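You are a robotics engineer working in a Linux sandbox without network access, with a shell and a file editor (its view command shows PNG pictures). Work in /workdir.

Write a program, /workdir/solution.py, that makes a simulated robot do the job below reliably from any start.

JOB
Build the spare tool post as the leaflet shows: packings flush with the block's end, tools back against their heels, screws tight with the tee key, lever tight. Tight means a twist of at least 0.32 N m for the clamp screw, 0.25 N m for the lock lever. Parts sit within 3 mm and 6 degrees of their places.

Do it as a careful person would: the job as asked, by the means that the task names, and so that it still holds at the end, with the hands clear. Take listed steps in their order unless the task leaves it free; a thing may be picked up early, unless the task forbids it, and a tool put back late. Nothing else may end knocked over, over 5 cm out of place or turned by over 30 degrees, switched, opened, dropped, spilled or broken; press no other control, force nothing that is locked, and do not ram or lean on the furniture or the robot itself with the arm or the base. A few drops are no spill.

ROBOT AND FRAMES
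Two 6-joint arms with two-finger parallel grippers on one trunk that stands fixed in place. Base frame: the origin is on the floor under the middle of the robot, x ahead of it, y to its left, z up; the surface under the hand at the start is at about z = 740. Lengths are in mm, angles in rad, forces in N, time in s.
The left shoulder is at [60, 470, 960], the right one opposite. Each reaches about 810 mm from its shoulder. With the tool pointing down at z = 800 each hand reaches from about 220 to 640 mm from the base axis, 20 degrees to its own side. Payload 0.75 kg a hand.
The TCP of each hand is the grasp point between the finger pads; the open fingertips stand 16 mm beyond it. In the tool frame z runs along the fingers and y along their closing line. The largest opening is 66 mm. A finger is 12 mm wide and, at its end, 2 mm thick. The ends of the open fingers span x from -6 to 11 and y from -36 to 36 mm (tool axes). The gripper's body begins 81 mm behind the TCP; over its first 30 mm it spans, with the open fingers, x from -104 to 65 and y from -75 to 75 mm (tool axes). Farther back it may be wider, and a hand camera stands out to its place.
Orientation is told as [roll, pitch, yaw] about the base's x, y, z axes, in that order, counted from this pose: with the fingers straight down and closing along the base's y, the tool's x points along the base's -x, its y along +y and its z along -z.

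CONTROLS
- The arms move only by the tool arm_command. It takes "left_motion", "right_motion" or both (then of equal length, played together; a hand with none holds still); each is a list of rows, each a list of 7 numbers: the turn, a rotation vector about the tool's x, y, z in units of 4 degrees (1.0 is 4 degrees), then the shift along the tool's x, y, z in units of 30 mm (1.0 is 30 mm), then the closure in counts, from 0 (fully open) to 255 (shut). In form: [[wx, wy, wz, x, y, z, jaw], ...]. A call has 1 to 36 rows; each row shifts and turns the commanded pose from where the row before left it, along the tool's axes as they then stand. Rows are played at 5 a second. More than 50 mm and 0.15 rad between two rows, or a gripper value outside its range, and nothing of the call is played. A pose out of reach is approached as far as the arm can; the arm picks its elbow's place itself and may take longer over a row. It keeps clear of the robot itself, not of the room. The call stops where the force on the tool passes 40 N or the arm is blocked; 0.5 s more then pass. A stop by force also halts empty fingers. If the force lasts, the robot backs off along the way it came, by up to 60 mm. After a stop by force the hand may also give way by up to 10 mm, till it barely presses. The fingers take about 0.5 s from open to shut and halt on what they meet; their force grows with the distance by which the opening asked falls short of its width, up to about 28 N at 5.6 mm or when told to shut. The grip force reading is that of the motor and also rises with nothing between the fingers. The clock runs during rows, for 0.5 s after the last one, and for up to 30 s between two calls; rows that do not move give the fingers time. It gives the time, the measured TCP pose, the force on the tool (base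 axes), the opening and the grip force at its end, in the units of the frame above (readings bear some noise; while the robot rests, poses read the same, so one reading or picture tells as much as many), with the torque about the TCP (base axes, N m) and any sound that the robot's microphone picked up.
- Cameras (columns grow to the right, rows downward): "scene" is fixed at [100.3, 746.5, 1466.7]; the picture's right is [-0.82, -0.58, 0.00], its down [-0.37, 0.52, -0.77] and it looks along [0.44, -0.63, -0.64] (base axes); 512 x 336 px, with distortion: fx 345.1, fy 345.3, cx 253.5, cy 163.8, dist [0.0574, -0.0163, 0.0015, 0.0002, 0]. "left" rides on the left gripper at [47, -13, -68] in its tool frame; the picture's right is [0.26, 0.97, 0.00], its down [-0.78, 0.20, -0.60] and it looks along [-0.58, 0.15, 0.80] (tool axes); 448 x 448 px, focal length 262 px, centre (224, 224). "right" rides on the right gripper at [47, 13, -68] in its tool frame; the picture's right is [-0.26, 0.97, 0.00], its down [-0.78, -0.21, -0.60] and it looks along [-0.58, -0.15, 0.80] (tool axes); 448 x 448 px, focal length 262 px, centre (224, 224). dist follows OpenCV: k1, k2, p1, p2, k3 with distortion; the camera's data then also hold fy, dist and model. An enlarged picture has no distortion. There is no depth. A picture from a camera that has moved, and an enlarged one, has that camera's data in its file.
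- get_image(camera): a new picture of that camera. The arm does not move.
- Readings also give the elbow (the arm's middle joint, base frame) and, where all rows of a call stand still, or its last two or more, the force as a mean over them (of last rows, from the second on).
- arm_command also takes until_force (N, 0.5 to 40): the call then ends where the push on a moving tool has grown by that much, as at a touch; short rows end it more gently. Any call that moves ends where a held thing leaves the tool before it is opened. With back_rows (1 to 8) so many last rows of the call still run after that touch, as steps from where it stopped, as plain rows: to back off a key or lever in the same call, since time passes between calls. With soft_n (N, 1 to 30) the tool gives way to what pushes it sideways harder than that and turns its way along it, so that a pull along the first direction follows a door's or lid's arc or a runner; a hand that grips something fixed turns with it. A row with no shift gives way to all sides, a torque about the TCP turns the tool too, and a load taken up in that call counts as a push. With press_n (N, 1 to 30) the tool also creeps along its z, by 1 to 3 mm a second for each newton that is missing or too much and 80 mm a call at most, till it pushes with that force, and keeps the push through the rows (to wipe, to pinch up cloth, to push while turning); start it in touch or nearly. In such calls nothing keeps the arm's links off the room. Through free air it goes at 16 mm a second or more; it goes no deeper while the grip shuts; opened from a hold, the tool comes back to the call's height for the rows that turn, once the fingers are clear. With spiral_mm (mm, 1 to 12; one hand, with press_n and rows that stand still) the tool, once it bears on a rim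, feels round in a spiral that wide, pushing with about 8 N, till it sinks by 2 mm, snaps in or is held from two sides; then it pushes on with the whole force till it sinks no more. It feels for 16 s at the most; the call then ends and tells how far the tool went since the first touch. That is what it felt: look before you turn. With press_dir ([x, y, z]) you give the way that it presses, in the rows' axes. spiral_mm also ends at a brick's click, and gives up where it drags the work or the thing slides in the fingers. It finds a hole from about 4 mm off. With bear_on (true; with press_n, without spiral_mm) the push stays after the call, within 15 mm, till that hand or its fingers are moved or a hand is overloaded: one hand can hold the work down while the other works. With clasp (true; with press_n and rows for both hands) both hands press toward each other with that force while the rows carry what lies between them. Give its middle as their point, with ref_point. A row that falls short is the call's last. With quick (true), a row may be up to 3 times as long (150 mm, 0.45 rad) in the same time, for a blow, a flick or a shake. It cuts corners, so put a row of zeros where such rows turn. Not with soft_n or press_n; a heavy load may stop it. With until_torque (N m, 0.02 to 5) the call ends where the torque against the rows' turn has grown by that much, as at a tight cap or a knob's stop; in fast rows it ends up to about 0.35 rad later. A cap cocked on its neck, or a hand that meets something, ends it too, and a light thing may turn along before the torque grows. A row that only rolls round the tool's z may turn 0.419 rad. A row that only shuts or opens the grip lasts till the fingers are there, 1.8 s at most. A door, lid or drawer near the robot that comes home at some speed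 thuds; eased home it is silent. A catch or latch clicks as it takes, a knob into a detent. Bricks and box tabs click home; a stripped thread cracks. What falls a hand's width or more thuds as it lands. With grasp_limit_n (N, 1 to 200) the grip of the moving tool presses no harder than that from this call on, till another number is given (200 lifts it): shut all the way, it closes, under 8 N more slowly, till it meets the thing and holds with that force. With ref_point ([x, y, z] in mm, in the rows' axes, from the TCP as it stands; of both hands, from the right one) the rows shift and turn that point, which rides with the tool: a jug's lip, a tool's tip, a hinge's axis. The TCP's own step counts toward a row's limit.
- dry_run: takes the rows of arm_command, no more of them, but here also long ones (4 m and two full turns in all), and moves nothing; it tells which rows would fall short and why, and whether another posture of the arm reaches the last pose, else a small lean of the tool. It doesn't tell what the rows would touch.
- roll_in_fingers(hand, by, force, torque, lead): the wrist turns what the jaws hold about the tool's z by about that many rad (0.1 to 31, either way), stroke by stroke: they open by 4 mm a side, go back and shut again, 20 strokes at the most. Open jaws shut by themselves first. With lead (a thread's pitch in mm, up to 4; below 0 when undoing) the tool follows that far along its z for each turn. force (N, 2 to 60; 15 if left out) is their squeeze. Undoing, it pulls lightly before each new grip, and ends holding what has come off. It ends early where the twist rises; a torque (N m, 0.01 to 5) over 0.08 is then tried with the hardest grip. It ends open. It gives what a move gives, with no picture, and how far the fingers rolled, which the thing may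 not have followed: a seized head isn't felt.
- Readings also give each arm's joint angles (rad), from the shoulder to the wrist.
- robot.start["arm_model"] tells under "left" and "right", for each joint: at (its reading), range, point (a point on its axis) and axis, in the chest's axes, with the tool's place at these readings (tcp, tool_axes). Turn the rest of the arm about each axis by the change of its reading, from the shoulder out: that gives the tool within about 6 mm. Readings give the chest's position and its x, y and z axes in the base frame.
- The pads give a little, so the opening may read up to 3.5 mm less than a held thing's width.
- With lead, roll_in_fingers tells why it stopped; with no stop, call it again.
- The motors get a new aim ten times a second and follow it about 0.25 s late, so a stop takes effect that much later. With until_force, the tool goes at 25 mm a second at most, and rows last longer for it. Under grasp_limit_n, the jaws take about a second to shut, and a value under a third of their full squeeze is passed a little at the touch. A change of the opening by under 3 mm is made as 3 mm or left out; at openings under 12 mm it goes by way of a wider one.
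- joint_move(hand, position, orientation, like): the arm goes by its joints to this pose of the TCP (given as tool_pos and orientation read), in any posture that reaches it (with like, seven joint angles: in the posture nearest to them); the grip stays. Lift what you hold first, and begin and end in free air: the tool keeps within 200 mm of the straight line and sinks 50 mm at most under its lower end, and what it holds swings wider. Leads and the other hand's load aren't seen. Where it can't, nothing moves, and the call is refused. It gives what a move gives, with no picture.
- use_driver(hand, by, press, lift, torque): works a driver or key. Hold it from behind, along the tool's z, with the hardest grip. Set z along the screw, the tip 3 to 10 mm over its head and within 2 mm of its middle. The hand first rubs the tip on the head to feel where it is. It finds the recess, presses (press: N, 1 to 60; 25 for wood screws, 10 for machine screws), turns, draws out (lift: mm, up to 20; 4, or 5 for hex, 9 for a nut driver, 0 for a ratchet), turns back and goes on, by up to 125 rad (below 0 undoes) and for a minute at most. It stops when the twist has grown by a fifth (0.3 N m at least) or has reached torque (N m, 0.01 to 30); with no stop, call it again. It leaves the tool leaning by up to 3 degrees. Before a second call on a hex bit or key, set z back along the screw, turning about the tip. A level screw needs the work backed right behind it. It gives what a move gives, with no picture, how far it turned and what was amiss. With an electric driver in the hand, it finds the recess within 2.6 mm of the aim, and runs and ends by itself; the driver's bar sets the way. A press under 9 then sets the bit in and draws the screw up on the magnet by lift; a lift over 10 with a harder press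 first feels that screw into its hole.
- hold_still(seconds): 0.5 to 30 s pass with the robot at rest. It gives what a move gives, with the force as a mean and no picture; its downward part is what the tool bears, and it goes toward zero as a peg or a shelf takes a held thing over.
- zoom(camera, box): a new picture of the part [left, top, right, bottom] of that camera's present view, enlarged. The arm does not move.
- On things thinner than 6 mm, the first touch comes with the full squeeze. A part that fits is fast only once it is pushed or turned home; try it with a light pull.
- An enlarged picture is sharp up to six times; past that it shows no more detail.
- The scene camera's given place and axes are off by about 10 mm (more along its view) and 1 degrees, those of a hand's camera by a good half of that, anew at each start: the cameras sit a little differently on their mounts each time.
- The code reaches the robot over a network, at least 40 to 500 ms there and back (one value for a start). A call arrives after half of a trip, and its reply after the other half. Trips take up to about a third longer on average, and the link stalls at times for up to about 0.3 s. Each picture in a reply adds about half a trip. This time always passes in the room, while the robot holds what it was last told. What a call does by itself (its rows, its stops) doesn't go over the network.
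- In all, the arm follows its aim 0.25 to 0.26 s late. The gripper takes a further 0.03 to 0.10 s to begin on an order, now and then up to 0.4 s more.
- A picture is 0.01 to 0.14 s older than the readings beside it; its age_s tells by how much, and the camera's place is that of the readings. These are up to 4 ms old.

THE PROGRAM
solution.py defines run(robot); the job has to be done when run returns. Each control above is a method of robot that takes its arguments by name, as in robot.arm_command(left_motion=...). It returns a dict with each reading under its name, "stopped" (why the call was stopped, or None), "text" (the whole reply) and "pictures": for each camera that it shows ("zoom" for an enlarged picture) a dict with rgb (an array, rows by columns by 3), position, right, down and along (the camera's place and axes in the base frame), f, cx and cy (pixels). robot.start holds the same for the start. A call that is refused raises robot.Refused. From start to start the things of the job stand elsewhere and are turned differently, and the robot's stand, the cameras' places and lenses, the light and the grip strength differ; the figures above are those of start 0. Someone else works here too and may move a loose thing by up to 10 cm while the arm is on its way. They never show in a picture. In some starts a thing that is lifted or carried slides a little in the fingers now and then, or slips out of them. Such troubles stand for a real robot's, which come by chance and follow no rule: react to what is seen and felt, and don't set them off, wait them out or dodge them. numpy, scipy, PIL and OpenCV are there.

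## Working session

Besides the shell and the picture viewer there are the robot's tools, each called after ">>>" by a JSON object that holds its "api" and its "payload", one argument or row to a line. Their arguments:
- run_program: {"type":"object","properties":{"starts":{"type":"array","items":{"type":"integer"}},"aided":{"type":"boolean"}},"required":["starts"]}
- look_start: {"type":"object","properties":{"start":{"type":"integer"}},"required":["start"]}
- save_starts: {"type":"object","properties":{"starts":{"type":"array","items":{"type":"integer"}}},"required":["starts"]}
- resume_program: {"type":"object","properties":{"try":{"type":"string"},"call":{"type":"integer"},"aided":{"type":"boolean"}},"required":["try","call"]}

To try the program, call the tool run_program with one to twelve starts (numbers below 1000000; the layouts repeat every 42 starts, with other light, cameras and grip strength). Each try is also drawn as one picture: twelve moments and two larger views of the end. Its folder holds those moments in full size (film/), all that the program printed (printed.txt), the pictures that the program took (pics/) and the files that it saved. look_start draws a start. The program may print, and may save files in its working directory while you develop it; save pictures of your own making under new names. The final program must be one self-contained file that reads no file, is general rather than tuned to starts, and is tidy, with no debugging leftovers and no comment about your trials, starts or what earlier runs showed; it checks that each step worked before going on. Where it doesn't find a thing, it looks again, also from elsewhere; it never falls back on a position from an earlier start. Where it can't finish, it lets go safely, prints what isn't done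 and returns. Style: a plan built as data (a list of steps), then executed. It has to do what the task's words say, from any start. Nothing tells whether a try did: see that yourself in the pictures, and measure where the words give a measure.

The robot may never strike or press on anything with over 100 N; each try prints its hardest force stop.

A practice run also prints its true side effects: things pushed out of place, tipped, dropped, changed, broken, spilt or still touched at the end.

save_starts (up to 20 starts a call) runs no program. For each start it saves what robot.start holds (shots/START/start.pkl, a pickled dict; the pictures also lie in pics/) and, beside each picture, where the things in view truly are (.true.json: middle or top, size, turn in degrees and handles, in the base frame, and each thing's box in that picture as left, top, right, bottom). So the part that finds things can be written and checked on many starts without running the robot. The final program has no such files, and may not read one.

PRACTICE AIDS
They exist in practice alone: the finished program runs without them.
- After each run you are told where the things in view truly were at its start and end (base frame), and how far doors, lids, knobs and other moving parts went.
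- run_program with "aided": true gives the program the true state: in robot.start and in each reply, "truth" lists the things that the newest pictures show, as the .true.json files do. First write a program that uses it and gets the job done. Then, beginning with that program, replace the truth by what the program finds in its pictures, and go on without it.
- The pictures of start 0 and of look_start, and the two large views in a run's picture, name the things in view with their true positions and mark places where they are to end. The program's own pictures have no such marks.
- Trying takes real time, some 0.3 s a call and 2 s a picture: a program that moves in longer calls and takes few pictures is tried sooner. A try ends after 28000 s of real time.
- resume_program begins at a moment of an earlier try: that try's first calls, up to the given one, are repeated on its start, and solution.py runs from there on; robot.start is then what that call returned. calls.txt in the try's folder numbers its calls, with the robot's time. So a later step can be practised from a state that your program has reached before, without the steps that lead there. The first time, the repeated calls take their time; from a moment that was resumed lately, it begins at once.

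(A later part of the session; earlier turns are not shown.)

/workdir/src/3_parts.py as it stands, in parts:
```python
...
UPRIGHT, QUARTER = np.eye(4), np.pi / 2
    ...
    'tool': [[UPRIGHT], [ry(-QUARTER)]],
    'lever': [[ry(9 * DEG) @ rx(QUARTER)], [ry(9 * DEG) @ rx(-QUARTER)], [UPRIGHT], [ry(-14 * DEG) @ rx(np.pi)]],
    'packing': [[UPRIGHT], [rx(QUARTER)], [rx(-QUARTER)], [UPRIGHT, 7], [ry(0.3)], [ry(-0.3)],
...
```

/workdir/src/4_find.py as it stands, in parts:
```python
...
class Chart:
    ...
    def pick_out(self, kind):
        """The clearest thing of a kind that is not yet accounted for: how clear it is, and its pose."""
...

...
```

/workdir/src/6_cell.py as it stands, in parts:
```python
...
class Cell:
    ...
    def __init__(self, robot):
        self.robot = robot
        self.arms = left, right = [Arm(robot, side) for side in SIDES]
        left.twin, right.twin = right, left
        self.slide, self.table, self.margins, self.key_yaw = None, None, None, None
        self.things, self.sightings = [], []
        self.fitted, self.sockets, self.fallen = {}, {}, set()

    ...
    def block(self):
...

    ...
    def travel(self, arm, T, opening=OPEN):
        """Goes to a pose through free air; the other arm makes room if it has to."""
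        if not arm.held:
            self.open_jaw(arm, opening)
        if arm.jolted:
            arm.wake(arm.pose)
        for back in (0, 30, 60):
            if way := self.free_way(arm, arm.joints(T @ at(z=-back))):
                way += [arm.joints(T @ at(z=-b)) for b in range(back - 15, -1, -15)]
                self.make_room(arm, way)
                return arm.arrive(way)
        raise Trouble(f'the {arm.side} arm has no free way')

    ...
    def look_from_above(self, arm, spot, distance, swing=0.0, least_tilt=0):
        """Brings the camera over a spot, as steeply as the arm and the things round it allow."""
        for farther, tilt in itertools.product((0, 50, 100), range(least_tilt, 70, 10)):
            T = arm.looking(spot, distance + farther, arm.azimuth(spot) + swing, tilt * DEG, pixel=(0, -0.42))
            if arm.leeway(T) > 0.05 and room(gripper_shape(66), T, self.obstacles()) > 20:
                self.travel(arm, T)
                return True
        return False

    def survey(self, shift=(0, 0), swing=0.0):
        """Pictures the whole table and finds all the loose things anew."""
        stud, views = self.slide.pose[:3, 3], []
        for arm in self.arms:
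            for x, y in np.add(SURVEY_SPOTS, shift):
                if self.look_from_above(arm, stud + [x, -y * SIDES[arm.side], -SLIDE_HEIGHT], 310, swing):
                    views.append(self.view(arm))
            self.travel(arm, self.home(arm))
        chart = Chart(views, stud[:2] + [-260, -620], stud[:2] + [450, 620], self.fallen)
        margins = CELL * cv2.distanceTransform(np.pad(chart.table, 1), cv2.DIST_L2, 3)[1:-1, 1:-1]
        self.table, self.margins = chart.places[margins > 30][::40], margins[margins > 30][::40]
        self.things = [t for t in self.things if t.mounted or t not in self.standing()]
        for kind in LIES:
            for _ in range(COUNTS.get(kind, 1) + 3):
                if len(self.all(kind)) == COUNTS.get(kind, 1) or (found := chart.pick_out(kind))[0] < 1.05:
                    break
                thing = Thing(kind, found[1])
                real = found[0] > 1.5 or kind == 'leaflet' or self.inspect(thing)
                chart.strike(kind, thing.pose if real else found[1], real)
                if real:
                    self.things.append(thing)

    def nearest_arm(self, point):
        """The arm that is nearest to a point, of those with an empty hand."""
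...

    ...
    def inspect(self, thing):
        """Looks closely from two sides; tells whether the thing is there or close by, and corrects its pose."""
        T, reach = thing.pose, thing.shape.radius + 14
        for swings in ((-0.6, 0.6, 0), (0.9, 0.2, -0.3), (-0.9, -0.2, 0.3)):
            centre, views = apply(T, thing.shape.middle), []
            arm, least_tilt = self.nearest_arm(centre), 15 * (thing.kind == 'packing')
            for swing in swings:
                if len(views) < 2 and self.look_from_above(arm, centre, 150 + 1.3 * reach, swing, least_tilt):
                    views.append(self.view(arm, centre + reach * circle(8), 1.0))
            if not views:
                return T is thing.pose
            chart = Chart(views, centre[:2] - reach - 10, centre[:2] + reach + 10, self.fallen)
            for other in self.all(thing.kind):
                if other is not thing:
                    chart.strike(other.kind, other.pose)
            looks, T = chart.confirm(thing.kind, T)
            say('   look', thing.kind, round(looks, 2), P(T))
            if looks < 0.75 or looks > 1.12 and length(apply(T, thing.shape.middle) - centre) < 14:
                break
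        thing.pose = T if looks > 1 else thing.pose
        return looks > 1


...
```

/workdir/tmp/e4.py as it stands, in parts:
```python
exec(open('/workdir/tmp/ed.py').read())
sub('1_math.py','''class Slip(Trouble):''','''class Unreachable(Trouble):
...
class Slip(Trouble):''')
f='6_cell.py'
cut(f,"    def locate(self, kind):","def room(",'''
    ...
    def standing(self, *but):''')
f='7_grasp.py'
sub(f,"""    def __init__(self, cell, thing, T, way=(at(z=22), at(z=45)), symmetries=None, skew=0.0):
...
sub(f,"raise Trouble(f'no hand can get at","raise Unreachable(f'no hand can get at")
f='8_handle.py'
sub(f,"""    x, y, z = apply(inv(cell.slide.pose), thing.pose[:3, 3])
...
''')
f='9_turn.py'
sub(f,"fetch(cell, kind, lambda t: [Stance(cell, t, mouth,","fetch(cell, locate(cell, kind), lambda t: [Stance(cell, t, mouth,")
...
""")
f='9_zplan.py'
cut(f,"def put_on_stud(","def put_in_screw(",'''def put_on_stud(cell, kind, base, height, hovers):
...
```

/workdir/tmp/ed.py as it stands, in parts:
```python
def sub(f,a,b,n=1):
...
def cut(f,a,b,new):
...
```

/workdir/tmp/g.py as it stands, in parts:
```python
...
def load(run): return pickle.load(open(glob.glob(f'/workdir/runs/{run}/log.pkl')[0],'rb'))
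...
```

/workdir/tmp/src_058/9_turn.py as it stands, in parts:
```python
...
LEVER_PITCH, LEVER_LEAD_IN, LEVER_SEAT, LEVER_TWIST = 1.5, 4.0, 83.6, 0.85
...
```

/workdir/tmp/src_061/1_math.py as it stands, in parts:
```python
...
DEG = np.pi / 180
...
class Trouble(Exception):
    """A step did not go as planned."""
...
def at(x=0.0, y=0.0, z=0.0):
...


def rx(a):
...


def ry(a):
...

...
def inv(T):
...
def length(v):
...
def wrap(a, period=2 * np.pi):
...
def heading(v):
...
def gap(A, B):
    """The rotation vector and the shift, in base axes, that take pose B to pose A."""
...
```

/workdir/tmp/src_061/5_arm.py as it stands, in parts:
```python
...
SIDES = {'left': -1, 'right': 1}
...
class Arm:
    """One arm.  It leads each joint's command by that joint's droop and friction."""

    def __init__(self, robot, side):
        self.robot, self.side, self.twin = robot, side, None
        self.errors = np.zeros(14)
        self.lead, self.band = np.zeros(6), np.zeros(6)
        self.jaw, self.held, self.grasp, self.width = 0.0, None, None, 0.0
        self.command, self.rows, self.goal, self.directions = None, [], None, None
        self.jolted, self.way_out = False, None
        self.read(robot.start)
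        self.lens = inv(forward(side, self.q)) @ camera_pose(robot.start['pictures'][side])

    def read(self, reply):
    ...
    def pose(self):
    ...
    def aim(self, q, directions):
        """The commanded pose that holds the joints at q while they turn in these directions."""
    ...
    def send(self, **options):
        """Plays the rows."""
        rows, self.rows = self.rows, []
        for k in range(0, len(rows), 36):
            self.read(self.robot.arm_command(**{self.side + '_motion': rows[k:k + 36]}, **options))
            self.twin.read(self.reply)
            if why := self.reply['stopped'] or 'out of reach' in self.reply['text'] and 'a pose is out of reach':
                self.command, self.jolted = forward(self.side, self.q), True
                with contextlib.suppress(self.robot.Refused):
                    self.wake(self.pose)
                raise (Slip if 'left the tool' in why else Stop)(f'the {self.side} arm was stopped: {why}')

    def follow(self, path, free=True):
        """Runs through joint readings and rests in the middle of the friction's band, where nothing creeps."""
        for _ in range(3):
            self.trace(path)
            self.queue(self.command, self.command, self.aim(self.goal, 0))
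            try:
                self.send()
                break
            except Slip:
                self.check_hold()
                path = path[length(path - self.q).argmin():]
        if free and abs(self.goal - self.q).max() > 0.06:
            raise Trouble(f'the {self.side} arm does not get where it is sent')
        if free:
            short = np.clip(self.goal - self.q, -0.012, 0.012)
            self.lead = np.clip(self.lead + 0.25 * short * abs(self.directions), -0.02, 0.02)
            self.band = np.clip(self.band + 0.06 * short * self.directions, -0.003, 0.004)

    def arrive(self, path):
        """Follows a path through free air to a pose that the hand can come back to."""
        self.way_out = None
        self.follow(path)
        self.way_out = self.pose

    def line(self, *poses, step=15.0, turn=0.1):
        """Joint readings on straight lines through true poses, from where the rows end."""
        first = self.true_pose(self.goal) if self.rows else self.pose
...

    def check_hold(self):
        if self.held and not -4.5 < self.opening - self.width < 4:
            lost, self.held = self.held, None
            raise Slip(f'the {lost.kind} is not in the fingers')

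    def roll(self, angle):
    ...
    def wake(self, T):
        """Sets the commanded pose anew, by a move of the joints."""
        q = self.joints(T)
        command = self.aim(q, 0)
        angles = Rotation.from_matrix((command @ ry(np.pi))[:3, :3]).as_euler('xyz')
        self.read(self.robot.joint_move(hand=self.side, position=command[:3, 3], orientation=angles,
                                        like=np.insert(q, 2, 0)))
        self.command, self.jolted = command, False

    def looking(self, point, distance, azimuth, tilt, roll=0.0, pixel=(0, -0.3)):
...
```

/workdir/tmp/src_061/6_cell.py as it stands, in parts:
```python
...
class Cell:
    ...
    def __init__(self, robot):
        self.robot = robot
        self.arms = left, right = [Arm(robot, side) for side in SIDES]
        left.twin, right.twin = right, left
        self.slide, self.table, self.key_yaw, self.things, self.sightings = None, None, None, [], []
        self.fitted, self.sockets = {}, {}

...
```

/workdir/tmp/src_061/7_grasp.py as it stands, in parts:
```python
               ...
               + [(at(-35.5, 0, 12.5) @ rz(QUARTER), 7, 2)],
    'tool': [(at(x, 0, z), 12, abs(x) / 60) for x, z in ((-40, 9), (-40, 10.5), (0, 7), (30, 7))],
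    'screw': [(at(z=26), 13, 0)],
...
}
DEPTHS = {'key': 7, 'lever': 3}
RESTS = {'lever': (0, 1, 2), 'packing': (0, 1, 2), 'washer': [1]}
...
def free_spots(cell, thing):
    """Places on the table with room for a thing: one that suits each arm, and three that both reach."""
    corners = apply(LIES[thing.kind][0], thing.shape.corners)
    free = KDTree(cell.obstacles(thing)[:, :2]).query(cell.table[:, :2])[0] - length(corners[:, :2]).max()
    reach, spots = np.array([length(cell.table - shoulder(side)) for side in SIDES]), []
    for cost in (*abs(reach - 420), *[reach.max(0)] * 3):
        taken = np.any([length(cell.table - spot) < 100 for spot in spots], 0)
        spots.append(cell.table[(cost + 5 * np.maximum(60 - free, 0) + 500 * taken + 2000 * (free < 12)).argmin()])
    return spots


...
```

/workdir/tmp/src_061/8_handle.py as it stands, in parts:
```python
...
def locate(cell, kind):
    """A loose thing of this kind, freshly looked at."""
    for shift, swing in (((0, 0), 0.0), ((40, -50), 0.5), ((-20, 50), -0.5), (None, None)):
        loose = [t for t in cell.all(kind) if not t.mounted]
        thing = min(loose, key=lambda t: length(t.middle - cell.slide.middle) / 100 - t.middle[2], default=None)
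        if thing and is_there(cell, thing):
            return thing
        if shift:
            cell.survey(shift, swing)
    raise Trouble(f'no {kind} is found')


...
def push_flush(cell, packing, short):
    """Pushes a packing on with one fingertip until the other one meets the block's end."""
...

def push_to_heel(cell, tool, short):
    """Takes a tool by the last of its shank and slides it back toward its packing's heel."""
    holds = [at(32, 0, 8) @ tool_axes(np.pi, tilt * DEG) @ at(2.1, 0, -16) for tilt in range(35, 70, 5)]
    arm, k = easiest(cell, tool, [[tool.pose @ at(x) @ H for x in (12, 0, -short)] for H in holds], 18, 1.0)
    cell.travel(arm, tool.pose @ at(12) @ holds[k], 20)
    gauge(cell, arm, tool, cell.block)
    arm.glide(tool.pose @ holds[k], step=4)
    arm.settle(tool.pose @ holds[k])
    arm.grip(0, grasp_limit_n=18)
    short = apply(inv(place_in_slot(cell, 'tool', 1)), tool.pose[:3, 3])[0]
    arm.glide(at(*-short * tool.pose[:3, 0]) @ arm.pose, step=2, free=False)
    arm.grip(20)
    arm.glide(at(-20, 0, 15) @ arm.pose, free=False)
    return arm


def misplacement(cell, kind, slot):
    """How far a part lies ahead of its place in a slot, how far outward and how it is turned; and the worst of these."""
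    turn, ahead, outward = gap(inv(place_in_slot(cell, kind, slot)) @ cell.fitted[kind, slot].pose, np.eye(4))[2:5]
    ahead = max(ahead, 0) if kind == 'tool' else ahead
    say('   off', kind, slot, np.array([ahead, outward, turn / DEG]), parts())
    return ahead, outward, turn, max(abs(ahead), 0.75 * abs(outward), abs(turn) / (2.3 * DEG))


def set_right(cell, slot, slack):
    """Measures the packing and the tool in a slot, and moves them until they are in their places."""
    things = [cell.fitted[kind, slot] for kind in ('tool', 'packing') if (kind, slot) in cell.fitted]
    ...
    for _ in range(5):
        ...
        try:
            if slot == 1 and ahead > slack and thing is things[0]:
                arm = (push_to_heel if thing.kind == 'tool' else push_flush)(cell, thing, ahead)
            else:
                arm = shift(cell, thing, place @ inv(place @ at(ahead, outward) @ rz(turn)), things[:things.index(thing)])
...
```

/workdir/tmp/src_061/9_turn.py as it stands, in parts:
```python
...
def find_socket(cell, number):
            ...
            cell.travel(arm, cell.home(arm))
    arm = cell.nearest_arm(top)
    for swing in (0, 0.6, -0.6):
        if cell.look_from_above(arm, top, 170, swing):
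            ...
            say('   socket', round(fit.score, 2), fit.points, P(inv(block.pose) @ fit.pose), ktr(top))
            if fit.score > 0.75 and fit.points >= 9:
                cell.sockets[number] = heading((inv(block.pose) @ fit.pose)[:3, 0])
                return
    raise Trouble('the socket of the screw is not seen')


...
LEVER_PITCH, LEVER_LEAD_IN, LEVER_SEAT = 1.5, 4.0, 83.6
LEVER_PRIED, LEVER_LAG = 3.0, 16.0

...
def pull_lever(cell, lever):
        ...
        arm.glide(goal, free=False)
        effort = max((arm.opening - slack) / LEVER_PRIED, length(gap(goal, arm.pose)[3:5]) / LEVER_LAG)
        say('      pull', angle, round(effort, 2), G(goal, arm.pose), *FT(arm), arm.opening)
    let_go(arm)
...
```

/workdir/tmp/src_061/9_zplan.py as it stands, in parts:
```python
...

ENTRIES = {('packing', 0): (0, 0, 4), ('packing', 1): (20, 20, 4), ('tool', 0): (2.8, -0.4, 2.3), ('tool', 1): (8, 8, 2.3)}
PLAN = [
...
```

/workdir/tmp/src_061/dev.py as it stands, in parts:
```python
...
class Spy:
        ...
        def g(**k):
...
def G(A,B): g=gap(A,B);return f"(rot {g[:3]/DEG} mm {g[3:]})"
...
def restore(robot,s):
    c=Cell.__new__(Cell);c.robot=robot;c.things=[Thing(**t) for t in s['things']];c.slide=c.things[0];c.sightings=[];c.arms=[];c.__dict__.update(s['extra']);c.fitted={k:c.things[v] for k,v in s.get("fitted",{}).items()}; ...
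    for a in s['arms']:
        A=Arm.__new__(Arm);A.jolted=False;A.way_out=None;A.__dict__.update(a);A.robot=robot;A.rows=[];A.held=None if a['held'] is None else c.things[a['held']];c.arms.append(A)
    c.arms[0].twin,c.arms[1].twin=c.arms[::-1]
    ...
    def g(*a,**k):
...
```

```bash
cd /workdir && cat tmp/lead.py; ls runs | tail -20; cat exp/r.py; cat tmp/pl.py
```

```text
exec(open('/workdir/tmp/g.py').read())
for run in sys.argv[1:]:
    M=pickle.load(open(glob.glob(f'/workdir/runs/{run}/moves.pkl')[0],'rb'))
    for side in SIDES:
        m=[x for x in M if x['side']==side]
        print(run,side,' '.join(f"{m[k]['call']}:{np.max([abs(x['lead']).max() for x in m[k:k+25]])*1000:.0f}/{np.median([length(x['lead']) for x in m[k:k+25]])*1000:.0f}" for k in range(0,len(m),25)))
058_start0
058_start1
058_start10
058_start11
058_start2
058_start7
059_start0
060_start10
061_start42
061_start43
061_start44
061_start45
061_start47
061_start49
061_start50
061_start53
061_start54
061_start56
061_start58
061_start61
def experiment(robot):
    c=resume(robot,RUN,STATE)
    k=next(i for i,s in enumerate(PLAN) if s[0]==FROM)
    for a in c.arms:
        p=a.pose;t=D.clock;a.wake(a.pose);say('resync',G(a.pose,p),D.clock-t,a.lead*1000)
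    execute(c,PLAN[k:])
exec(open('/workdir/tmp/g.py').read())
import time
def cell_of(n):
    s=pickle.load(open(f'/workdir/runs/017_start{n}/state_survey.pkl','rb'))
    for t in s['things']: t['mounted']=t.pop('fitted')
    c=restore(None,s);c.things+=[Thing(k,T) for k,T in pickle.load(open(f'/workdir/tmp/found{n}.pkl','rb'))]
    c.table=c.slide.pose[:3,3]+np.array([(x,y,-53.6) for x in range(-200,300,12) for y in range(-590,550,12)]);c.table=c.table[c.table[:,0]>300];return c
if __name__=='__main__' and len(sys.argv)>1:
  rng=np.random.default_rng(int(os.environ.get('SEED',0))) if (os:=__import__('os')) else 0
  for n in map(int,sys.argv[1:]):
    c=cell_of(n);S=c.slide.pose;B=S@at(z=8);out=[]
    if os.environ.get('SEED'):
        for t in c.things:
            if t.kind in('tool','screw','lever','block','ring','packing') and t.middle[2]<(752 if t.kind=='packing' else 765):
                T=about(t.middle,rz(rng.uniform(0,6.3)))@t.pose
                if room(t.shape,T,c.obstacles(t),floor=False)>8: t.pose=T
    up=lambda *z:[at(z=h) for h in z];sw=lambda T:swept(T,np.arange(1,3)*12*DEG)
    L=[('sleeve',S,up(50,100)),('ring',S,up(25,101,51)),('block',B,up(22,96,44)),('packing',B@at(-13,21.3,13.7),[at(y=13),at(y=26)]),('packing',B@at(-20,0,0)@rz(np.pi)@at(-13,21.3,13.7),[at(y=-13),at(y=-26)]),('tool',B@at(5,21.3,17),[at(y=13),at(y=26)]),('tool',B@rz(np.pi)@at(11,21.3,17),[at(y=-13),at(y=-26)])]+[('screw',B@at(*h)@at(z=-6.6),up(16)+sw(B@at(*h))) for h in SCREW_HOLES]+[('collar',S@at(z=50),up(25,50)),('washer',S@at(z=78),up(11,22)),('lever',S@at(z=92.7),up(14)+sw(S))]
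    for kind,T,way in L:
        th=next(t for t in c.all(kind) if not t.mounted);line=[];t=time.time();p0=th.middle;tot=0
        for hop in range(4):
            g=Stance(c,th,T,way,turns(36) if kind=="lever" else None)
            try: st,a,i,end=plan_transfer(c,th,[g])
            except Trouble as e: line.append(f'FAIL{p0.round()}');break
            line.append('lr'[a]+(f'(skew{st.skew/DEG:.0f})' if st.skew else '')+f"{st.costs[a,:,i].min():.0f}/{end.costs[a,:,i].min():.0f}");th.pose=end.choice(a,i)
            if end is g: break
        th.pose=T;th.mounted=True
        if kind=='packing' and T[1,3]<S[1,3]: th.pose=at(20,0,-4)@T
        if kind=='screw': th.pose=at(z=-8)@T
        out.append(kind[:4]+':'+'>'.join(line)+(f'[{time.time()-t:.0f}s]' if time.time()-t>12 else ''))
    print(n,S[:2,3].round(),' '.join(out),flush=True)
```

```bash
cd /workdir && python tmp/lead.py 061_start53 061_start54 061_start42 060_start10 | cut -c1-1500; python - <<'E'
exec(open('/workdir/tmp/g.py').read())
for run in ('061_start53','061_start54','061_start42','060_start10'):
    M=pickle.load(open(f'runs/{run}/moves.pkl','rb'))
    for side in SIDES:
        L=np.array([x['lead'] for x in M if x['side']==side])*1000
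        print(run,side,len(L),'early',L[20:80].mean(0),L[20:80].std(0),'max',abs(L).max(0),'frac>10',(abs(L).max(1)>10).mean())
E
```

```text
061_start53 left 3:3/2 86:4/3 133:5/4 178:4/2 226:6/7 289:9/9 329:8/5 376:15/16 415:11/14 462:11/13 503:11/13 593:10/14 640:16/14 817:20/20 860:20/18 945:19/21 1228:12/17 1314:12/15 1362:10/16
061_start53 right 6:5/4 165:5/4 436:5/4 568:7/9 671:7/9 710:8/10 754:12/16 864:10/11 951:10/8 996:8/9 1051:10/13 1086:11/15 1115:19/23 1144:19/18 1175:13/17 1201:10/12 1282:7/8 1334:9/12
061_start54 left 3:7/5 86:9/9 134:9/12 177:10/11 221:11/12 264:11/10 306:11/13 350:20/13 395:20/19 486:20/21 524:20/25 568:19/22 735:18/23 777:15/24 825:13/18 878:10/13 1392:13/11 1421:18/18 1450:9/14 1481:11/14 1510:7/9 1620:20/18 1736:12/15 1767:17/15
061_start54 right 6:3/3 184:7/5 422:7/4 489:15/12 622:13/16 676:13/17 724:20/29 911:20/21 947:15/21 996:13/19 1038:10/13 1078:13/15 1118:11/12 1161:13/12 1207:15/16 1250:14/15 1295:20/15 1358:20/20 1527:20/24 1556:20/24 1581:20/24 1662:20/25 1705:17/19 1786:12/6 1833:5/7
061_start42 left 3:4/4 84:18/16 128:7/9 175:9/11 219:10/11 258:7/10 301:13/13 342:16/13 383:9/9 428:7/9 472:7/8 535:10/5 580:8/6 768:20/30 813:19/27 852:17/25 902:20/27 940:20/30 1249:20/28 1324:20/31 1353:20/37 1381:20/38 1415:20/41 1447:20/44 1482:20/42 1511:20/39 1572:20/30 1642:20/37 1731:20/6 1810:7/5 1912:7/5 2010:6/7
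061_start42 right 6:6/3 193:6/4 492:8/9 636:9/9 682:5/4 725:4/4 810:11/7 995:15/20 1032:15/19 1073:16/21 1122:13/16 1166:11/16 1217:12/14 1294:14/11 1532:12/9 1596:9/11 1677:7/9 1757:20/22 1841:20/25 1937:20/28 2035:20/28
060_start10 left 1064:31/3 1099:10/6 1130:10/13 1158:8/10 1185:11/10 1248:10/11 1288:11/14 1569:13/17 1601:14/17 1643:13/17
060_start10 right 1046:26/8 1204:5/6 1321:10/10 1362:11/13 1403:9/9 1444:14/16 1481:13/18 1518:20/16 1554:11/12
061_start53 left 468 early [-0.43 -0.97  1.02 -1.76  0.04  1.95] [0.56 0.53 0.66 1.66 0.96 1.13] max [ 6.43 15.07 20.   16.28 14.93 20.  ] frac>10 0.32905982905982906
061_start53 right 431 early [ 0.36  0.68  1.62  0.32 -0.99  0.17] [1.32 1.46 1.79 1.62 1.97 1.97] max [ 3.95 13.26 19.35  9.48 11.38 11.13] frac>10 0.2691415313225058
061_start54 left 593 early [ 3.43 -4.97  6.78  2.73 -1.44  0.75] [0.96 1.32 1.98 3.27 1.99 3.98] max [ 8.65  9.08 20.   20.   13.92 19.74] frac>10 0.47386172006745364
061_start54 right 617 early [-0.57  0.3  -0.56 -0.56  3.3   0.01] [1.26 1.5  2.29 2.21 1.91 2.39] max [ 8.14 17.27 19.43 20.   19.82 20.  ] frac>10 0.6482982171799028
061_start42 left 785 early [ 1.07  1.56  4.43 -4.74 -1.86  6.57] [0.89 1.47 2.01 4.91 3.39 4.73] max [ 8.22 20.   20.   20.   20.   20.  ] frac>10 0.5210191082802548
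061_start42 right 505 early [ 0.63  0.7   0.7  -0.79 -1.25  1.81] [0.62 3.26 4.46 2.38 2.5  2.52] max [ 3.6  18.49 20.    7.43 17.45  9.69] frac>10 0.3821782178217822
060_start10 left 230 early [ 0.55 -0.46  0.25 -6.36 -2.74  5.06] [0.3  0.56 0.9  3.69 1.43 3.65] max [ 9.89 31.26 12.74 11.31 13.92  9.05] frac>10 0.34782608695652173
060_start10 right 207 early [-1.14  1.99 -0.55  3.36  2.4  -3.57] [0.58 0.67 1.37 4.02 1.37 3.82] max [ 5.42 26.29 12.92 11.35 11.28 19.51] frac>10 0.34782608695652173
```

```bash
cd /workdir && grep -h resync runs/0[56]*/log.txt | tail -20; grep -h "joint_move" runs/061_start54/calls.txt | head; sed -n 1,12p runs/061_start54/calls.txt | cut -c1-200
```

```text
1044  2374s resync (rot [ 0.54  0.36 -0.29] mm [-0.83  0.55 -3.69]) 2374.5 [  0.04  31.26 -12.74   1.55  13.66  -5.08]
1045  2375s resync (rot [-0.26  0.81 -0.1 ] mm [-0.46  0.26 -2.62]) 0.900000000000091 [ 5.42 26.29 -8.18 -1.87  8.19  3.17]
1 1.8 s joint_move
4 7.5 s joint_move
1791 3789.0 s joint_move
1814 3835.9 s joint_move
1836 3882.1 s joint_move
1 1.8 s joint_move
2 1.9 s get_image
3 5.5 s arm_command
4 7.5 s joint_move
5 7.6 s get_image
6 11.1 s arm_command
7 15.4 s arm_command
8 15.5 s get_image
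9 18.6 s arm_command
10 18.7 s zoom
11 22.0 s arm_command
12 22.1 s zoom
```

```bash
cd /workdir && cat > tmp/e1.py <<'E'
exec(open('/workdir/tmp/ed.py').read())
# 1
sub('6_cell.py',"chart.pick_out(kind))[0] < 1.05","chart.pick_out(kind))[0] < 0.95")
sub('6_cell.py',"                return T is thing.pose\n","                return False\n")
sub('3_parts.py',"ry(-14 * DEG) @ rx(np.pi)","ry(-11 * DEG) @ rx(np.pi)")
# 2
sub('5_arm.py',"""    def __init__(self, robot, side):
        self.robot, self.side, self.twin = robot, side, None""","""    def __init__(self, robot, side, fallen):
        self.robot, self.side, self.fallen, self.twin = robot, side, fallen, None""")
sub('5_arm.py',"""            lost, self.held = self.held, None
""","""            lost, self.held = self.held, None
            self.fallen.add(lost.kind)
""")
sub('6_cell.py',"""        self.robot = robot
        self.arms = left, right = [Arm(robot, side) for side in SIDES]""","""        self.fallen = set()
        self.arms = left, right = [Arm(robot, side, self.fallen) for side in SIDES]""")
sub('6_cell.py',"self.fitted, self.sockets, self.fallen = {}, {}, set()","self.fitted, self.sockets = {}, {}")
sub('8_handle.py',"""            cell.survey(shift, swing)
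""","""            cell.survey(shift, swing)
            cell.fallen.add(kind)
""")
sub('dev.py',"""c.__dict__.setdefault("sockets",{})""","""c.__dict__.setdefault("sockets",{});c.__dict__.setdefault("fallen",set())
    if getattr(c,'margins',None) is None and getattr(c,'table',None) is not None:
        h=ConvexHull(c.table[:,:2]).equations;c.margins=30-(c.table[:,:2]@h[:,:2].T+h[:,2]).max(1)""")
sub('dev.py',"A.robot=robot;","A.robot=robot;A.fallen=c.fallen;")
# 4
sub('7_grasp.py',"""    for cost in (*abs(reach - 420), *[reach.max(0)] * 3):
        taken = np.any([length(cell.table - spot) < 100 for spot in spots], 0)
        spots.append(cell.table[(cost + 5 * np.maximum(60 - free, 0) + 500 * taken + 2000 * (free < 12)).argmin()])
""","""    cramped = 5 * np.maximum(60 - free, 0) + 5 * np.maximum(90 - cell.margins, 0) + 2000 * (free < 12)
    for cost in (*abs(reach - 420), *[reach.max(0)] * 3):
        taken = np.any([length(cell.table - spot) < 100 for spot in spots], 0)
        spots.append(cell.table[(cost + cramped + 500 * taken).argmin()])
""")
# 10
sub('5_arm.py',"""                with contextlib.suppress(self.robot.Refused):
                    self.wake(self.pose)
""","""                self.resync()
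""")
sub('5_arm.py',"""            raise Trouble(f'the {self.side} arm does not get where it is sent')""","""            self.jolted = True
            raise Trouble(f'the {self.side} arm does not get where it is sent')""")
sub('5_arm.py',"""        self.follow(path)
        self.way_out = self.pose
""","""        self.follow(path)
        if abs(self.lead).max() > 0.008:
            self.resync()
        self.way_out = self.pose
""")
sub('5_arm.py',"""        command = self.aim(q, 0)
""","""        command = self.aim(q - self.lead, 0)
""")
sub('5_arm.py',"""        self.command, self.jolted = command, False
""","""        self.command, self.lead, self.jolted = command, np.zeros(6), False

    def resync(self):
        \"\"\"Makes the commanded pose known again; its reckoning is lost at a stop, and drifts with many rows.\"\"\"
        with contextlib.suppress(self.robot.Refused):
            self.wake(self.pose)
""")
sub('6_cell.py',"            arm.wake(arm.pose)\n","            arm.resync()\n")
# 5
sub('7_grasp.py',"(0, 7), (30, 7))],","(0, 7), (32, 7))]\n            + [(at(z=6) @ rx(k * QUARTER) @ at(x, 0, 1.5), 12, 1) for k in (1, 2, 3) for x in (-30, 20)],")
sub('9_zplan.py',"('tool', 1): (8, 8, 2.3)","('tool', 1): (2.8, 0, 2.3)")
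cut('8_handle.py',"def push_to_heel","def misplacement","")
sub('8_handle.py',"""            if slot == 1 and ahead > slack and thing is things[0]:
                arm = (push_to_heel if thing.kind == 'tool' else push_flush)(cell, thing, ahead)
""","""            if slot == 1 and ahead > slack and len(things) == 1:
                arm = push_flush(cell, thing, ahead)
""")
# 8
sub('7_grasp.py',"DEPTHS = {'key': 7, 'lever': 3}","DEPTHS = {'key': 7, 'lever': 6}")
sub('9_turn.py',"LEVER_PRIED, LEVER_LAG = 3.0, 16.0","LEVER_TWIST, LEVER_PRIED, LEVER_LAG = 0.85, 3.0, 16.0")
sub('9_turn.py',"""        effort = max((arm.opening - slack) / LEVER_PRIED, length(gap(goal, arm.pose)[3:5]) / LEVER_LAG)
""","""        lag, felt = length(gap(goal, arm.pose)[3:5]), arm.twist_about(T[:3, 3])
        effort = max((arm.opening - slack) / LEVER_PRIED, lag / LEVER_LAG, min(felt / LEVER_TWIST, lag / 3.5))
""")
sub('9_turn.py',"round(effort, 2), G(goal","round(effort, 2), round(felt, 2), G(goal")
sub('5_arm.py',"""    def check_hold(self):""","""    def twist_about(self, point):
        \"\"\"The twist on the tool, in N m, about the vertical through a point.\"\"\"
        force, torque = (self.reply[self.side + name] for name in ('_contact_force', '_ft_torque'))
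        return torque[2] + np.cross(self.pose[:3, 3] - point, force)[2] / 1000

    def check_hold(self):""")
# 9
sub('9_turn.py',"""    arm = cell.nearest_arm(top)
    for swing in (0, 0.6, -0.6):""","""    arm, earlier = cell.nearest_arm(top), []
    for swing in (0, 0.6, -0.6, 0.3, -0.3):""")
sub('9_turn.py',"""            if fit.score > 0.75 and fit.points >= 9:
                cell.sockets[number] = heading((inv(block.pose) @ fit.pose)[:3, 0])
                return
""","""            yaw = heading((inv(block.pose) @ fit.pose)[:3, 0])
            if fit.score > 0.55 and fit.points >= 9:
                if fit.score > 0.77 or any(abs(wrap(yaw - other, 60 * DEG)) < 4 * DEG for other in earlier):
                    cell.sockets[number] = yaw
                    return
                earlier.append(yaw)
""")
E
python tmp/e1.py; grep -n "socket" runs/061_start{42,54,53}/log.txt | grep -v '####' | cut -c1-170 | head -50
```

```text
runs/061_start42/log.txt:245:1262  3514s    socket 0.88 12 [-14.2 21.2 57.5 | 0.0 0.0 29.0] block[560, 30, 823]y90t0 screw[546, 51, 844]y179t0
runs/061_start42/log.txt:248:1264  3518s    socket 0.8 12 [-13.9 -20.8 57.1 | 0.0 -0.0 30.1] block[560, 30, 823]y90t0 screw[546, 9, 844]y-56t0
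runs/061_start42/log.txt:251:1266  3522s    socket 0.85 12 [14.0 21.1 57.3 | -0.0 0.0 9.6] block[560, 30, 823]y90t0 screw[574, 51, 844]y157t0
runs/061_start42/log.txt:254:1268  3525s    socket 0.74 12 [14.1 -20.9 57.0 | -0.0 0.0 29.5] block[560, 30, 823]y90t0 screw[574, 9, 844]y-123t0
runs/061_start42/log.txt:255:1270  3530s    socket 0.72 12 [14.0 -20.9 57.1 | 0.0 0.0 29.7] block[560, 30, 823]y90t0 screw[574, 9, 844]y-123t0
runs/061_start42/log.txt:256:1272  3537s    socket 0.52 11 [14.7 -20.9 57.0 | 0.0 -0.0 20.8] block[560, 30, 823]y90t0 screw[574, 9, 844]y-123t0
runs/061_start42/log.txt:261:  File "solution.py", line 1997, in find_socket
runs/061_start42/log.txt:262:    raise Trouble('the socket of the screw is not seen')
runs/061_start42/log.txt:263:<run_path>.Trouble: the socket of the screw is not seen
runs/061_start42/log.txt:265:1278  3554s    socket 0.75 12 [14.1 -20.8 57.0 | -0.0 0.0 29.6] block[560, 30, 823]y90t0 screw[574, 9, 844]y-123t0
runs/061_start42/log.txt:343:    raise Trouble('the key sticks in the socket')
runs/061_start42/log.txt:344:<run_path>.Trouble: the key sticks in the socket
runs/061_start42/log.txt:346:1413  3940s    socket 0.93 12 [13.8 -21.4 57.0 | 0.0 -0.0 0.8] block[560, 29, 823]y86t0 screw[572, 7, 844]y-153t0 e key[333, 431, 977]y171t45
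runs/061_start42/log.txt:380:    raise Trouble('the key sticks in the socket')
runs/061_start42/log.txt:381:<run_path>.Trouble: the key sticks in the socket
runs/061_start42/log.txt:383:1474  4112s    socket 0.93 12 [13.8 -21.4 57.0 | -0.0 -0.0 0.7] block[560, 29, 823]y86t0 screw[573, 7, 844]y-153t0 e key[327, 433, 979]y173t5
runs/061_start54/log.txt:228:1339  2879s    socket 0.87 12 [-14.1 21.2 57.5 | -0.0 0.0 19.4] block[560, 31, 823]y94t0 screw[545, 51, 844]y177t0 e key[532, -332, 799]y-105
runs/061_start54/log.txt:231:1341  2881s    socket 0.76 12 [-14.0 -21.0 57.1 | -0.0 0.0 19.3] block[560, 31, 823]y94t0 screw[548, 9, 844]y-69t0 e key[532, -332, 799]y-105
runs/061_start54/log.txt:234:1343  2884s    socket 0.86 12 [14.0 21.2 57.3 | -0.0 0.0 29.4] block[560, 31, 823]y94t0 screw[573, 53, 844]y127t0 e key[532, -332, 799]y-105t
runs/061_start54/log.txt:237:1345  2886s    socket 0.66 9 [13.8 -21.4 57.0 | 0.0 0.0 9.3] block[560, 31, 823]y94t0 screw[576, 11, 844]y-84t0 e key[532, -332, 799]y-105t0
runs/061_start54/log.txt:238:1347  2890s    socket 0.74 12 [14.0 -20.7 57.1 | 0.0 -0.0 50.5] block[560, 31, 823]y94t0 screw[576, 11, 844]y-84t0 e key[532, -332, 799]y-105
runs/061_start54/log.txt:239:1349  2895s    socket 0.88 12 [14.1 -21.2 56.9 | 0.0 0.0 0.4] block[560, 31, 823]y94t0 screw[576, 11, 844]y-84t0 e key[532, -332, 799]y-105t0
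runs/061_start53/log.txt:288:1042  2397s    socket 0.83 12 [-14.2 20.7 57.7 | 0.0 0.0 9.3] block[410, 31, 823]y94t0 screw[395, 51, 844]y-138t0 e key[527, -367, 799]y-57t0
runs/061_start53/log.txt:291:1044  2400s    socket 0.82 12 [-14.1 -20.9 57.1 | -0.0 -0.0 1.1] block[410, 31, 823]y94t0 screw[398, 9, 844]y-79t0 e key[527, -367, 799]y-57t
runs/061_start53/log.txt:294:1046  2402s    socket 0.82 12 [13.8 21.1 57.3 | -0.0 -0.0 50.9] block[410, 31, 823]y94t0 screw[423, 53, 844]y148t0 e key[527, -367, 799]y-57t
runs/061_start53/log.txt:297:1048  2404s    socket 0.85 12 [13.9 -21.1 57.2 | -0.0 -0.0 1.1] block[410, 31, 823]y94t0 screw[426, 11, 844]y-80t0 e key[527, -367, 799]y-57t
```

```bash
cd /workdir && sed -n 315,345p runs/061_start42/log.txt | cut -c1-200; sed -n 360,410p runs/061_start42/log.txt | grep -v "^ *File\|^    \(action\|draw\|raise\|T =\)" | cut -c1-200
```

```text
1382  3849s       wrench 42 [1.8, -2.7, 2.9] [-0.24, -0.25, 0.59] 13.9
1383  3851s       wrench 44 [8.6, -6.4, 5.3] [0.11, 0.39, 0.42] 13.9
1384  3853s       wrench 46 [5.9, -4.1, 0.9] [0.04, -0.31, 0.83] 14.4
1385  3856s       wrench 48 [5.6, -4.4, 2.5] [0.1, -0.18, 1.26] 14.9
1386  3860s == kept 22
1386  3860s ##### tighten screw 4
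1386  3860s    spans [80. 35.]
1391  3873s   gauge [[('slide', 0.0, 0), ('block', np.float64(0.81), 132), ('block', 0.0, 0), ('key', np.float64(0.8), 357)], [('slide', np.float64(0.82), 43), ('block', np.float64(0.81), 132), ('bloc
1391  3873s     (rot [-0.52  0.05 -0.84] mm [-1.1   0.58  7.04]) block[560, 29, 823]y86t0 screw[572, 7, 844]y-127t0 e key[571, 8, 920]y145t1
1397  3889s    peck [0. 0. 0.] [-1.15  2.76 -1.4 ] (rot [-0.25 -0.4  -0.28] mm [ 0.84  1.33 -5.06])
1398  3892s       wrench 6 [6.6, -6.6, 2.1] [0.01, -0.26, 0.0] 12.7
1399  3894s       wrench 12 [9.4, -7.9, 5.2] [0.37, 0.2, 0.02] 13.0
1400  3896s       wrench 18 [11.9, -9.4, 4.4] [0.0, 0.02, 0.04] 13.0
1401  3898s       wrench 24 [9.3, -6.2, 2.1] [-0.02, 0.05, 0.18] 13.0
1402  3901s       wrench 30 [11.8, -8.7, 6.4] [0.21, 0.19, 0.18] 13.2
1403  3903s       wrench 36 [8.1, -6.6, 3.7] [-0.11, 0.08, 0.38] 13.4
1404  3905s       wrench 40 [-4.5, 0.4, -1.2] [-0.31, -0.33, 0.75] 13.9
1405  3909s    stuck (rot [0.62 0.78 5.17] mm [-4.86  3.75  3.58])
1406  3915s    stuck (rot [0.99 1.07 5.34] mm [-3.87  6.08 -3.64])
1407  3920s    stuck (rot [0.47 0.73 4.98] mm [-5.3   2.31  1.58])
1407  3920s    TROUBLE Traceback (most recent call last):
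  File "solution.py", line 2358, in attempt
    action(*arguments)
    ~~~~~~^^^^^^^^^^^^
  File "solution.py", line 2095, in tighten
    draw_out(arm, eased, BACKLASH)
    ~~~~~~~~^^^^^^^^^^^^^^^^^^^^^^
  File "solution.py", line 2059, in draw_out
    raise Trouble('the key sticks in the socket')
<run_path>.Trouble: the key sticks in the socket

1443  4022s     (rot [ 1.09  0.54 -0.68] mm [-5.7   1.85  6.17]) block[560, 29, 823]y86t0 e key[566, 7, 920]y115t1
1450  4041s    peck [1.2 0.  0. ] [-4.84  1.9  -5.13] (rot [-0.01  0.42 -0.54] mm [-4.44 -0.1  -6.33])
1451  4043s       wrench 6 [-6.4, 3.9, -2.9] [-0.05, -0.08, 0.04] 13.0
1452  4046s       wrench 11 [1.3, -1.4, -2.0] [-0.09, -0.02, 0.0] 13.0
1456  4053s   gauge [[('slide', np.float64(0.89), 20), ('block', np.float64(0.77), 125), ('block', 0.0, 0), ('key', np.float64(0.8), 328)], [('slide', np.float64(0.79), 44), ('block', np.float64(0.77)
1456  4053s     (rot [ 3.62  2.11 -0.74] mm [-7.27  7.92  9.3 ]) block[560, 29, 823]y86t0 e key[566, 11, 923]y116t4
1463  4071s    peck [0. 0. 0.] [-5.34  1.74 -3.79] (rot [ 0.26  0.73 -0.39] mm [ -4.01   0.64 -11.77])
1464  4074s       wrench 6 [-0.3, 0.0, -1.7] [-0.03, -0.01, -0.03] 13.0
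1465  4076s       wrench 12 [-0.2, 1.1, -1.7] [0.0, 0.1, -0.1] 13.0
1466  4080s    stuck (rot [0.87 0.72 5.44] mm [-4.79  3.35  2.58])
1467  4086s    stuck (rot [0.53 0.59 5.35] mm [-3.91  2.45  3.73])
1468  4091s    stuck (rot [0.79 0.58 5.24] mm [-5.82  2.31  4.3 ])
1468  4091s    TROUBLE Traceback (most recent call last):
    ~~~~~~^^^^^^^^^^^^
    ~~~~~~~~^^^^^^^^^^^^^^^^^^^^^^
<run_path>.Trouble: the key sticks in the socket

1474  4112s    socket 0.93 12 [13.8 -21.4 57.0 | -0.0 -0.0 0.7] block[560, 29, 823]y86t0 screw[573, 7, 844]y-153t0 e key[327, 433, 979]y173t54
1474  4112s    spans [80. 35.]
1479  4131s   gauge [[('slide', 0.0, 0), ('block', np.float64(0.78), 124), ('block', 0.0, 0), ('key', np.float64(0.77), 380)], [('slide', np.float64(0.77), 42), ('block', np.float64(0.78), 124), ('blo
1479  4131s     (rot [4.42 1.23 0.01] mm [-7.11  9.06  4.02]) block[560, 29, 823]y86t0 e key[566, 12, 917]y117t4
1486  4149s    peck [0. 0. 0.] [-0.85  0.58 -0.4 ] (rot [-0.58 -0.56 -0.7 ] mm [-0.94 -1.72 -0.33])
1487  4154s    peck [0. 0. 0.] [-0.85  0.58 -0.4 ] (rot [-0.48 -0.51 -0.85] mm [-2.75 -1.26 -0.22])
1490  4158s   gauge [[('slide', 0.0, 0), ('block', np.float64(0.83), 164), ('block', 0.0, 0), ('key', np.float64(0.81), 367)], [('slide', np.float64(0.83), 42), ('block', np.float64(0.83), 164), ('blo
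1490  4158s     (rot [ 1.14  0.75 -0.75] mm [-6.63  1.34  6.05]) block[560, 29, 823]y86t0 e key[567, 7, 918]y116t2
1497  4176s    peck [1.2 0.  0. ] [-1.99 -0.57  0.52] (rot [-0.55 -0.29 -0.12] mm [ 0.37 -1.58 -0.45])
1498  4180s    peck [1.2 0.  0. ] [-1.99 -0.57  0.52] (rot [-0.52 -0.4  -0.48] mm [-2.26  0.89 -0.35])
1501  4184s   gauge [[('slide', 0.0, 0), ('block', np.float64(0.81), 162), ('block', 0.0, 0), ('key', np.float64(0.83), 345)], [('slide', np.float64(0.82), 42), ('block', np.float64(0.81), 162), ('blo
1501  4184s     (rot [ 0.58  0.69 -1.58] mm [-2.71  1.17  4.92]) block[560, 29, 823]y87t0 screw[573, 8, 844]y-152t0 e key[571, 8, 917]y116t1
1507  4201s    peck [0.6  1.04 0.  ] [-0.83 -0.65  0.28] (rot [-0.23 -0.18 -0.54] mm [-1.15  1.04 -5.17])
1508  4203s       wrench 6 [-1.3, -1.0, -0.4] [-0.13, -0.07, 0.08] 13.0
1509  4205s       wrench 12 [5.8, -4.4, 1.5] [0.04, -0.03, 0.42] 13.0
1510  4207s       wrench 14 [0.0, -2.3, 0.0] [0.02, -0.04, 0.36] 13.2
1511  4209s       wrench 17 [10.8, -6.5, 5.1] [0.16, 0.22, 0.25] 13.9
1517  4232s   gauge [[('slide', 0.0, 0), ('block', np.float64(0.76), 108), ('block', 0.0, 0), ('key', np.float64(0.8), 356)], [('slide', np.float64(0.77), 54), ('block', np.float64(0.76), 108), ('bloc
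1517  4232s     (rot [-0.97 -2.77  2.56] mm [ 4.3   1.68 10.41]) block[560, 29, 823]y86t0 screw[572, 7, 844]y-153t0 e key[574, 9, 923]y174t3
1524  4251s    peck [0. 0. 0.] [-1.22  3.82 -0.29] (rot [-0.57 -1.43  0.43] mm [ 2.7  -0.35 -0.59])
1525  4255s    peck [0. 0. 0.] [-1.22  3.82 -0.29] (rot [-0.67 -1.    0.51] mm [ 0.93 -0.14 -5.12])
1526  4257s       wrench 6 [-4.6, 5.4, -3.2] [-0.07, -0.27, 0.2] 13.2
1527  4259s       wrench 12 [-1.5, 1.3, -2.2] [-0.06, 0.02, 0.48] 14.2
1528  4262s       wrench 14 [5.3, -10.3, 4.4] [0.21, 0.12, 1.01] 14.6
1529  4266s == kept 23
1529  4266s ##### put the key back
1533  4277s   inspect key block True [687.2 -358.2 739.1 | 0.0 0.1 -155.4] (rot [ 0.06 -0.09 90.25] mm [ 1.94  2.12 -1.52])
1546  4328s    stand [686.1 -357.9 737.7 | -0.4 0.0 -154.9] [683.1 -357.8 739.1 | 0.0 0.1 -155.4] [609.1 -370.5 792.5 | -0.2 0.6 -65.5] block[560, 29, 823]y86t0 screw[544, 9, 844]y-86t0 screw[548, 51,
```

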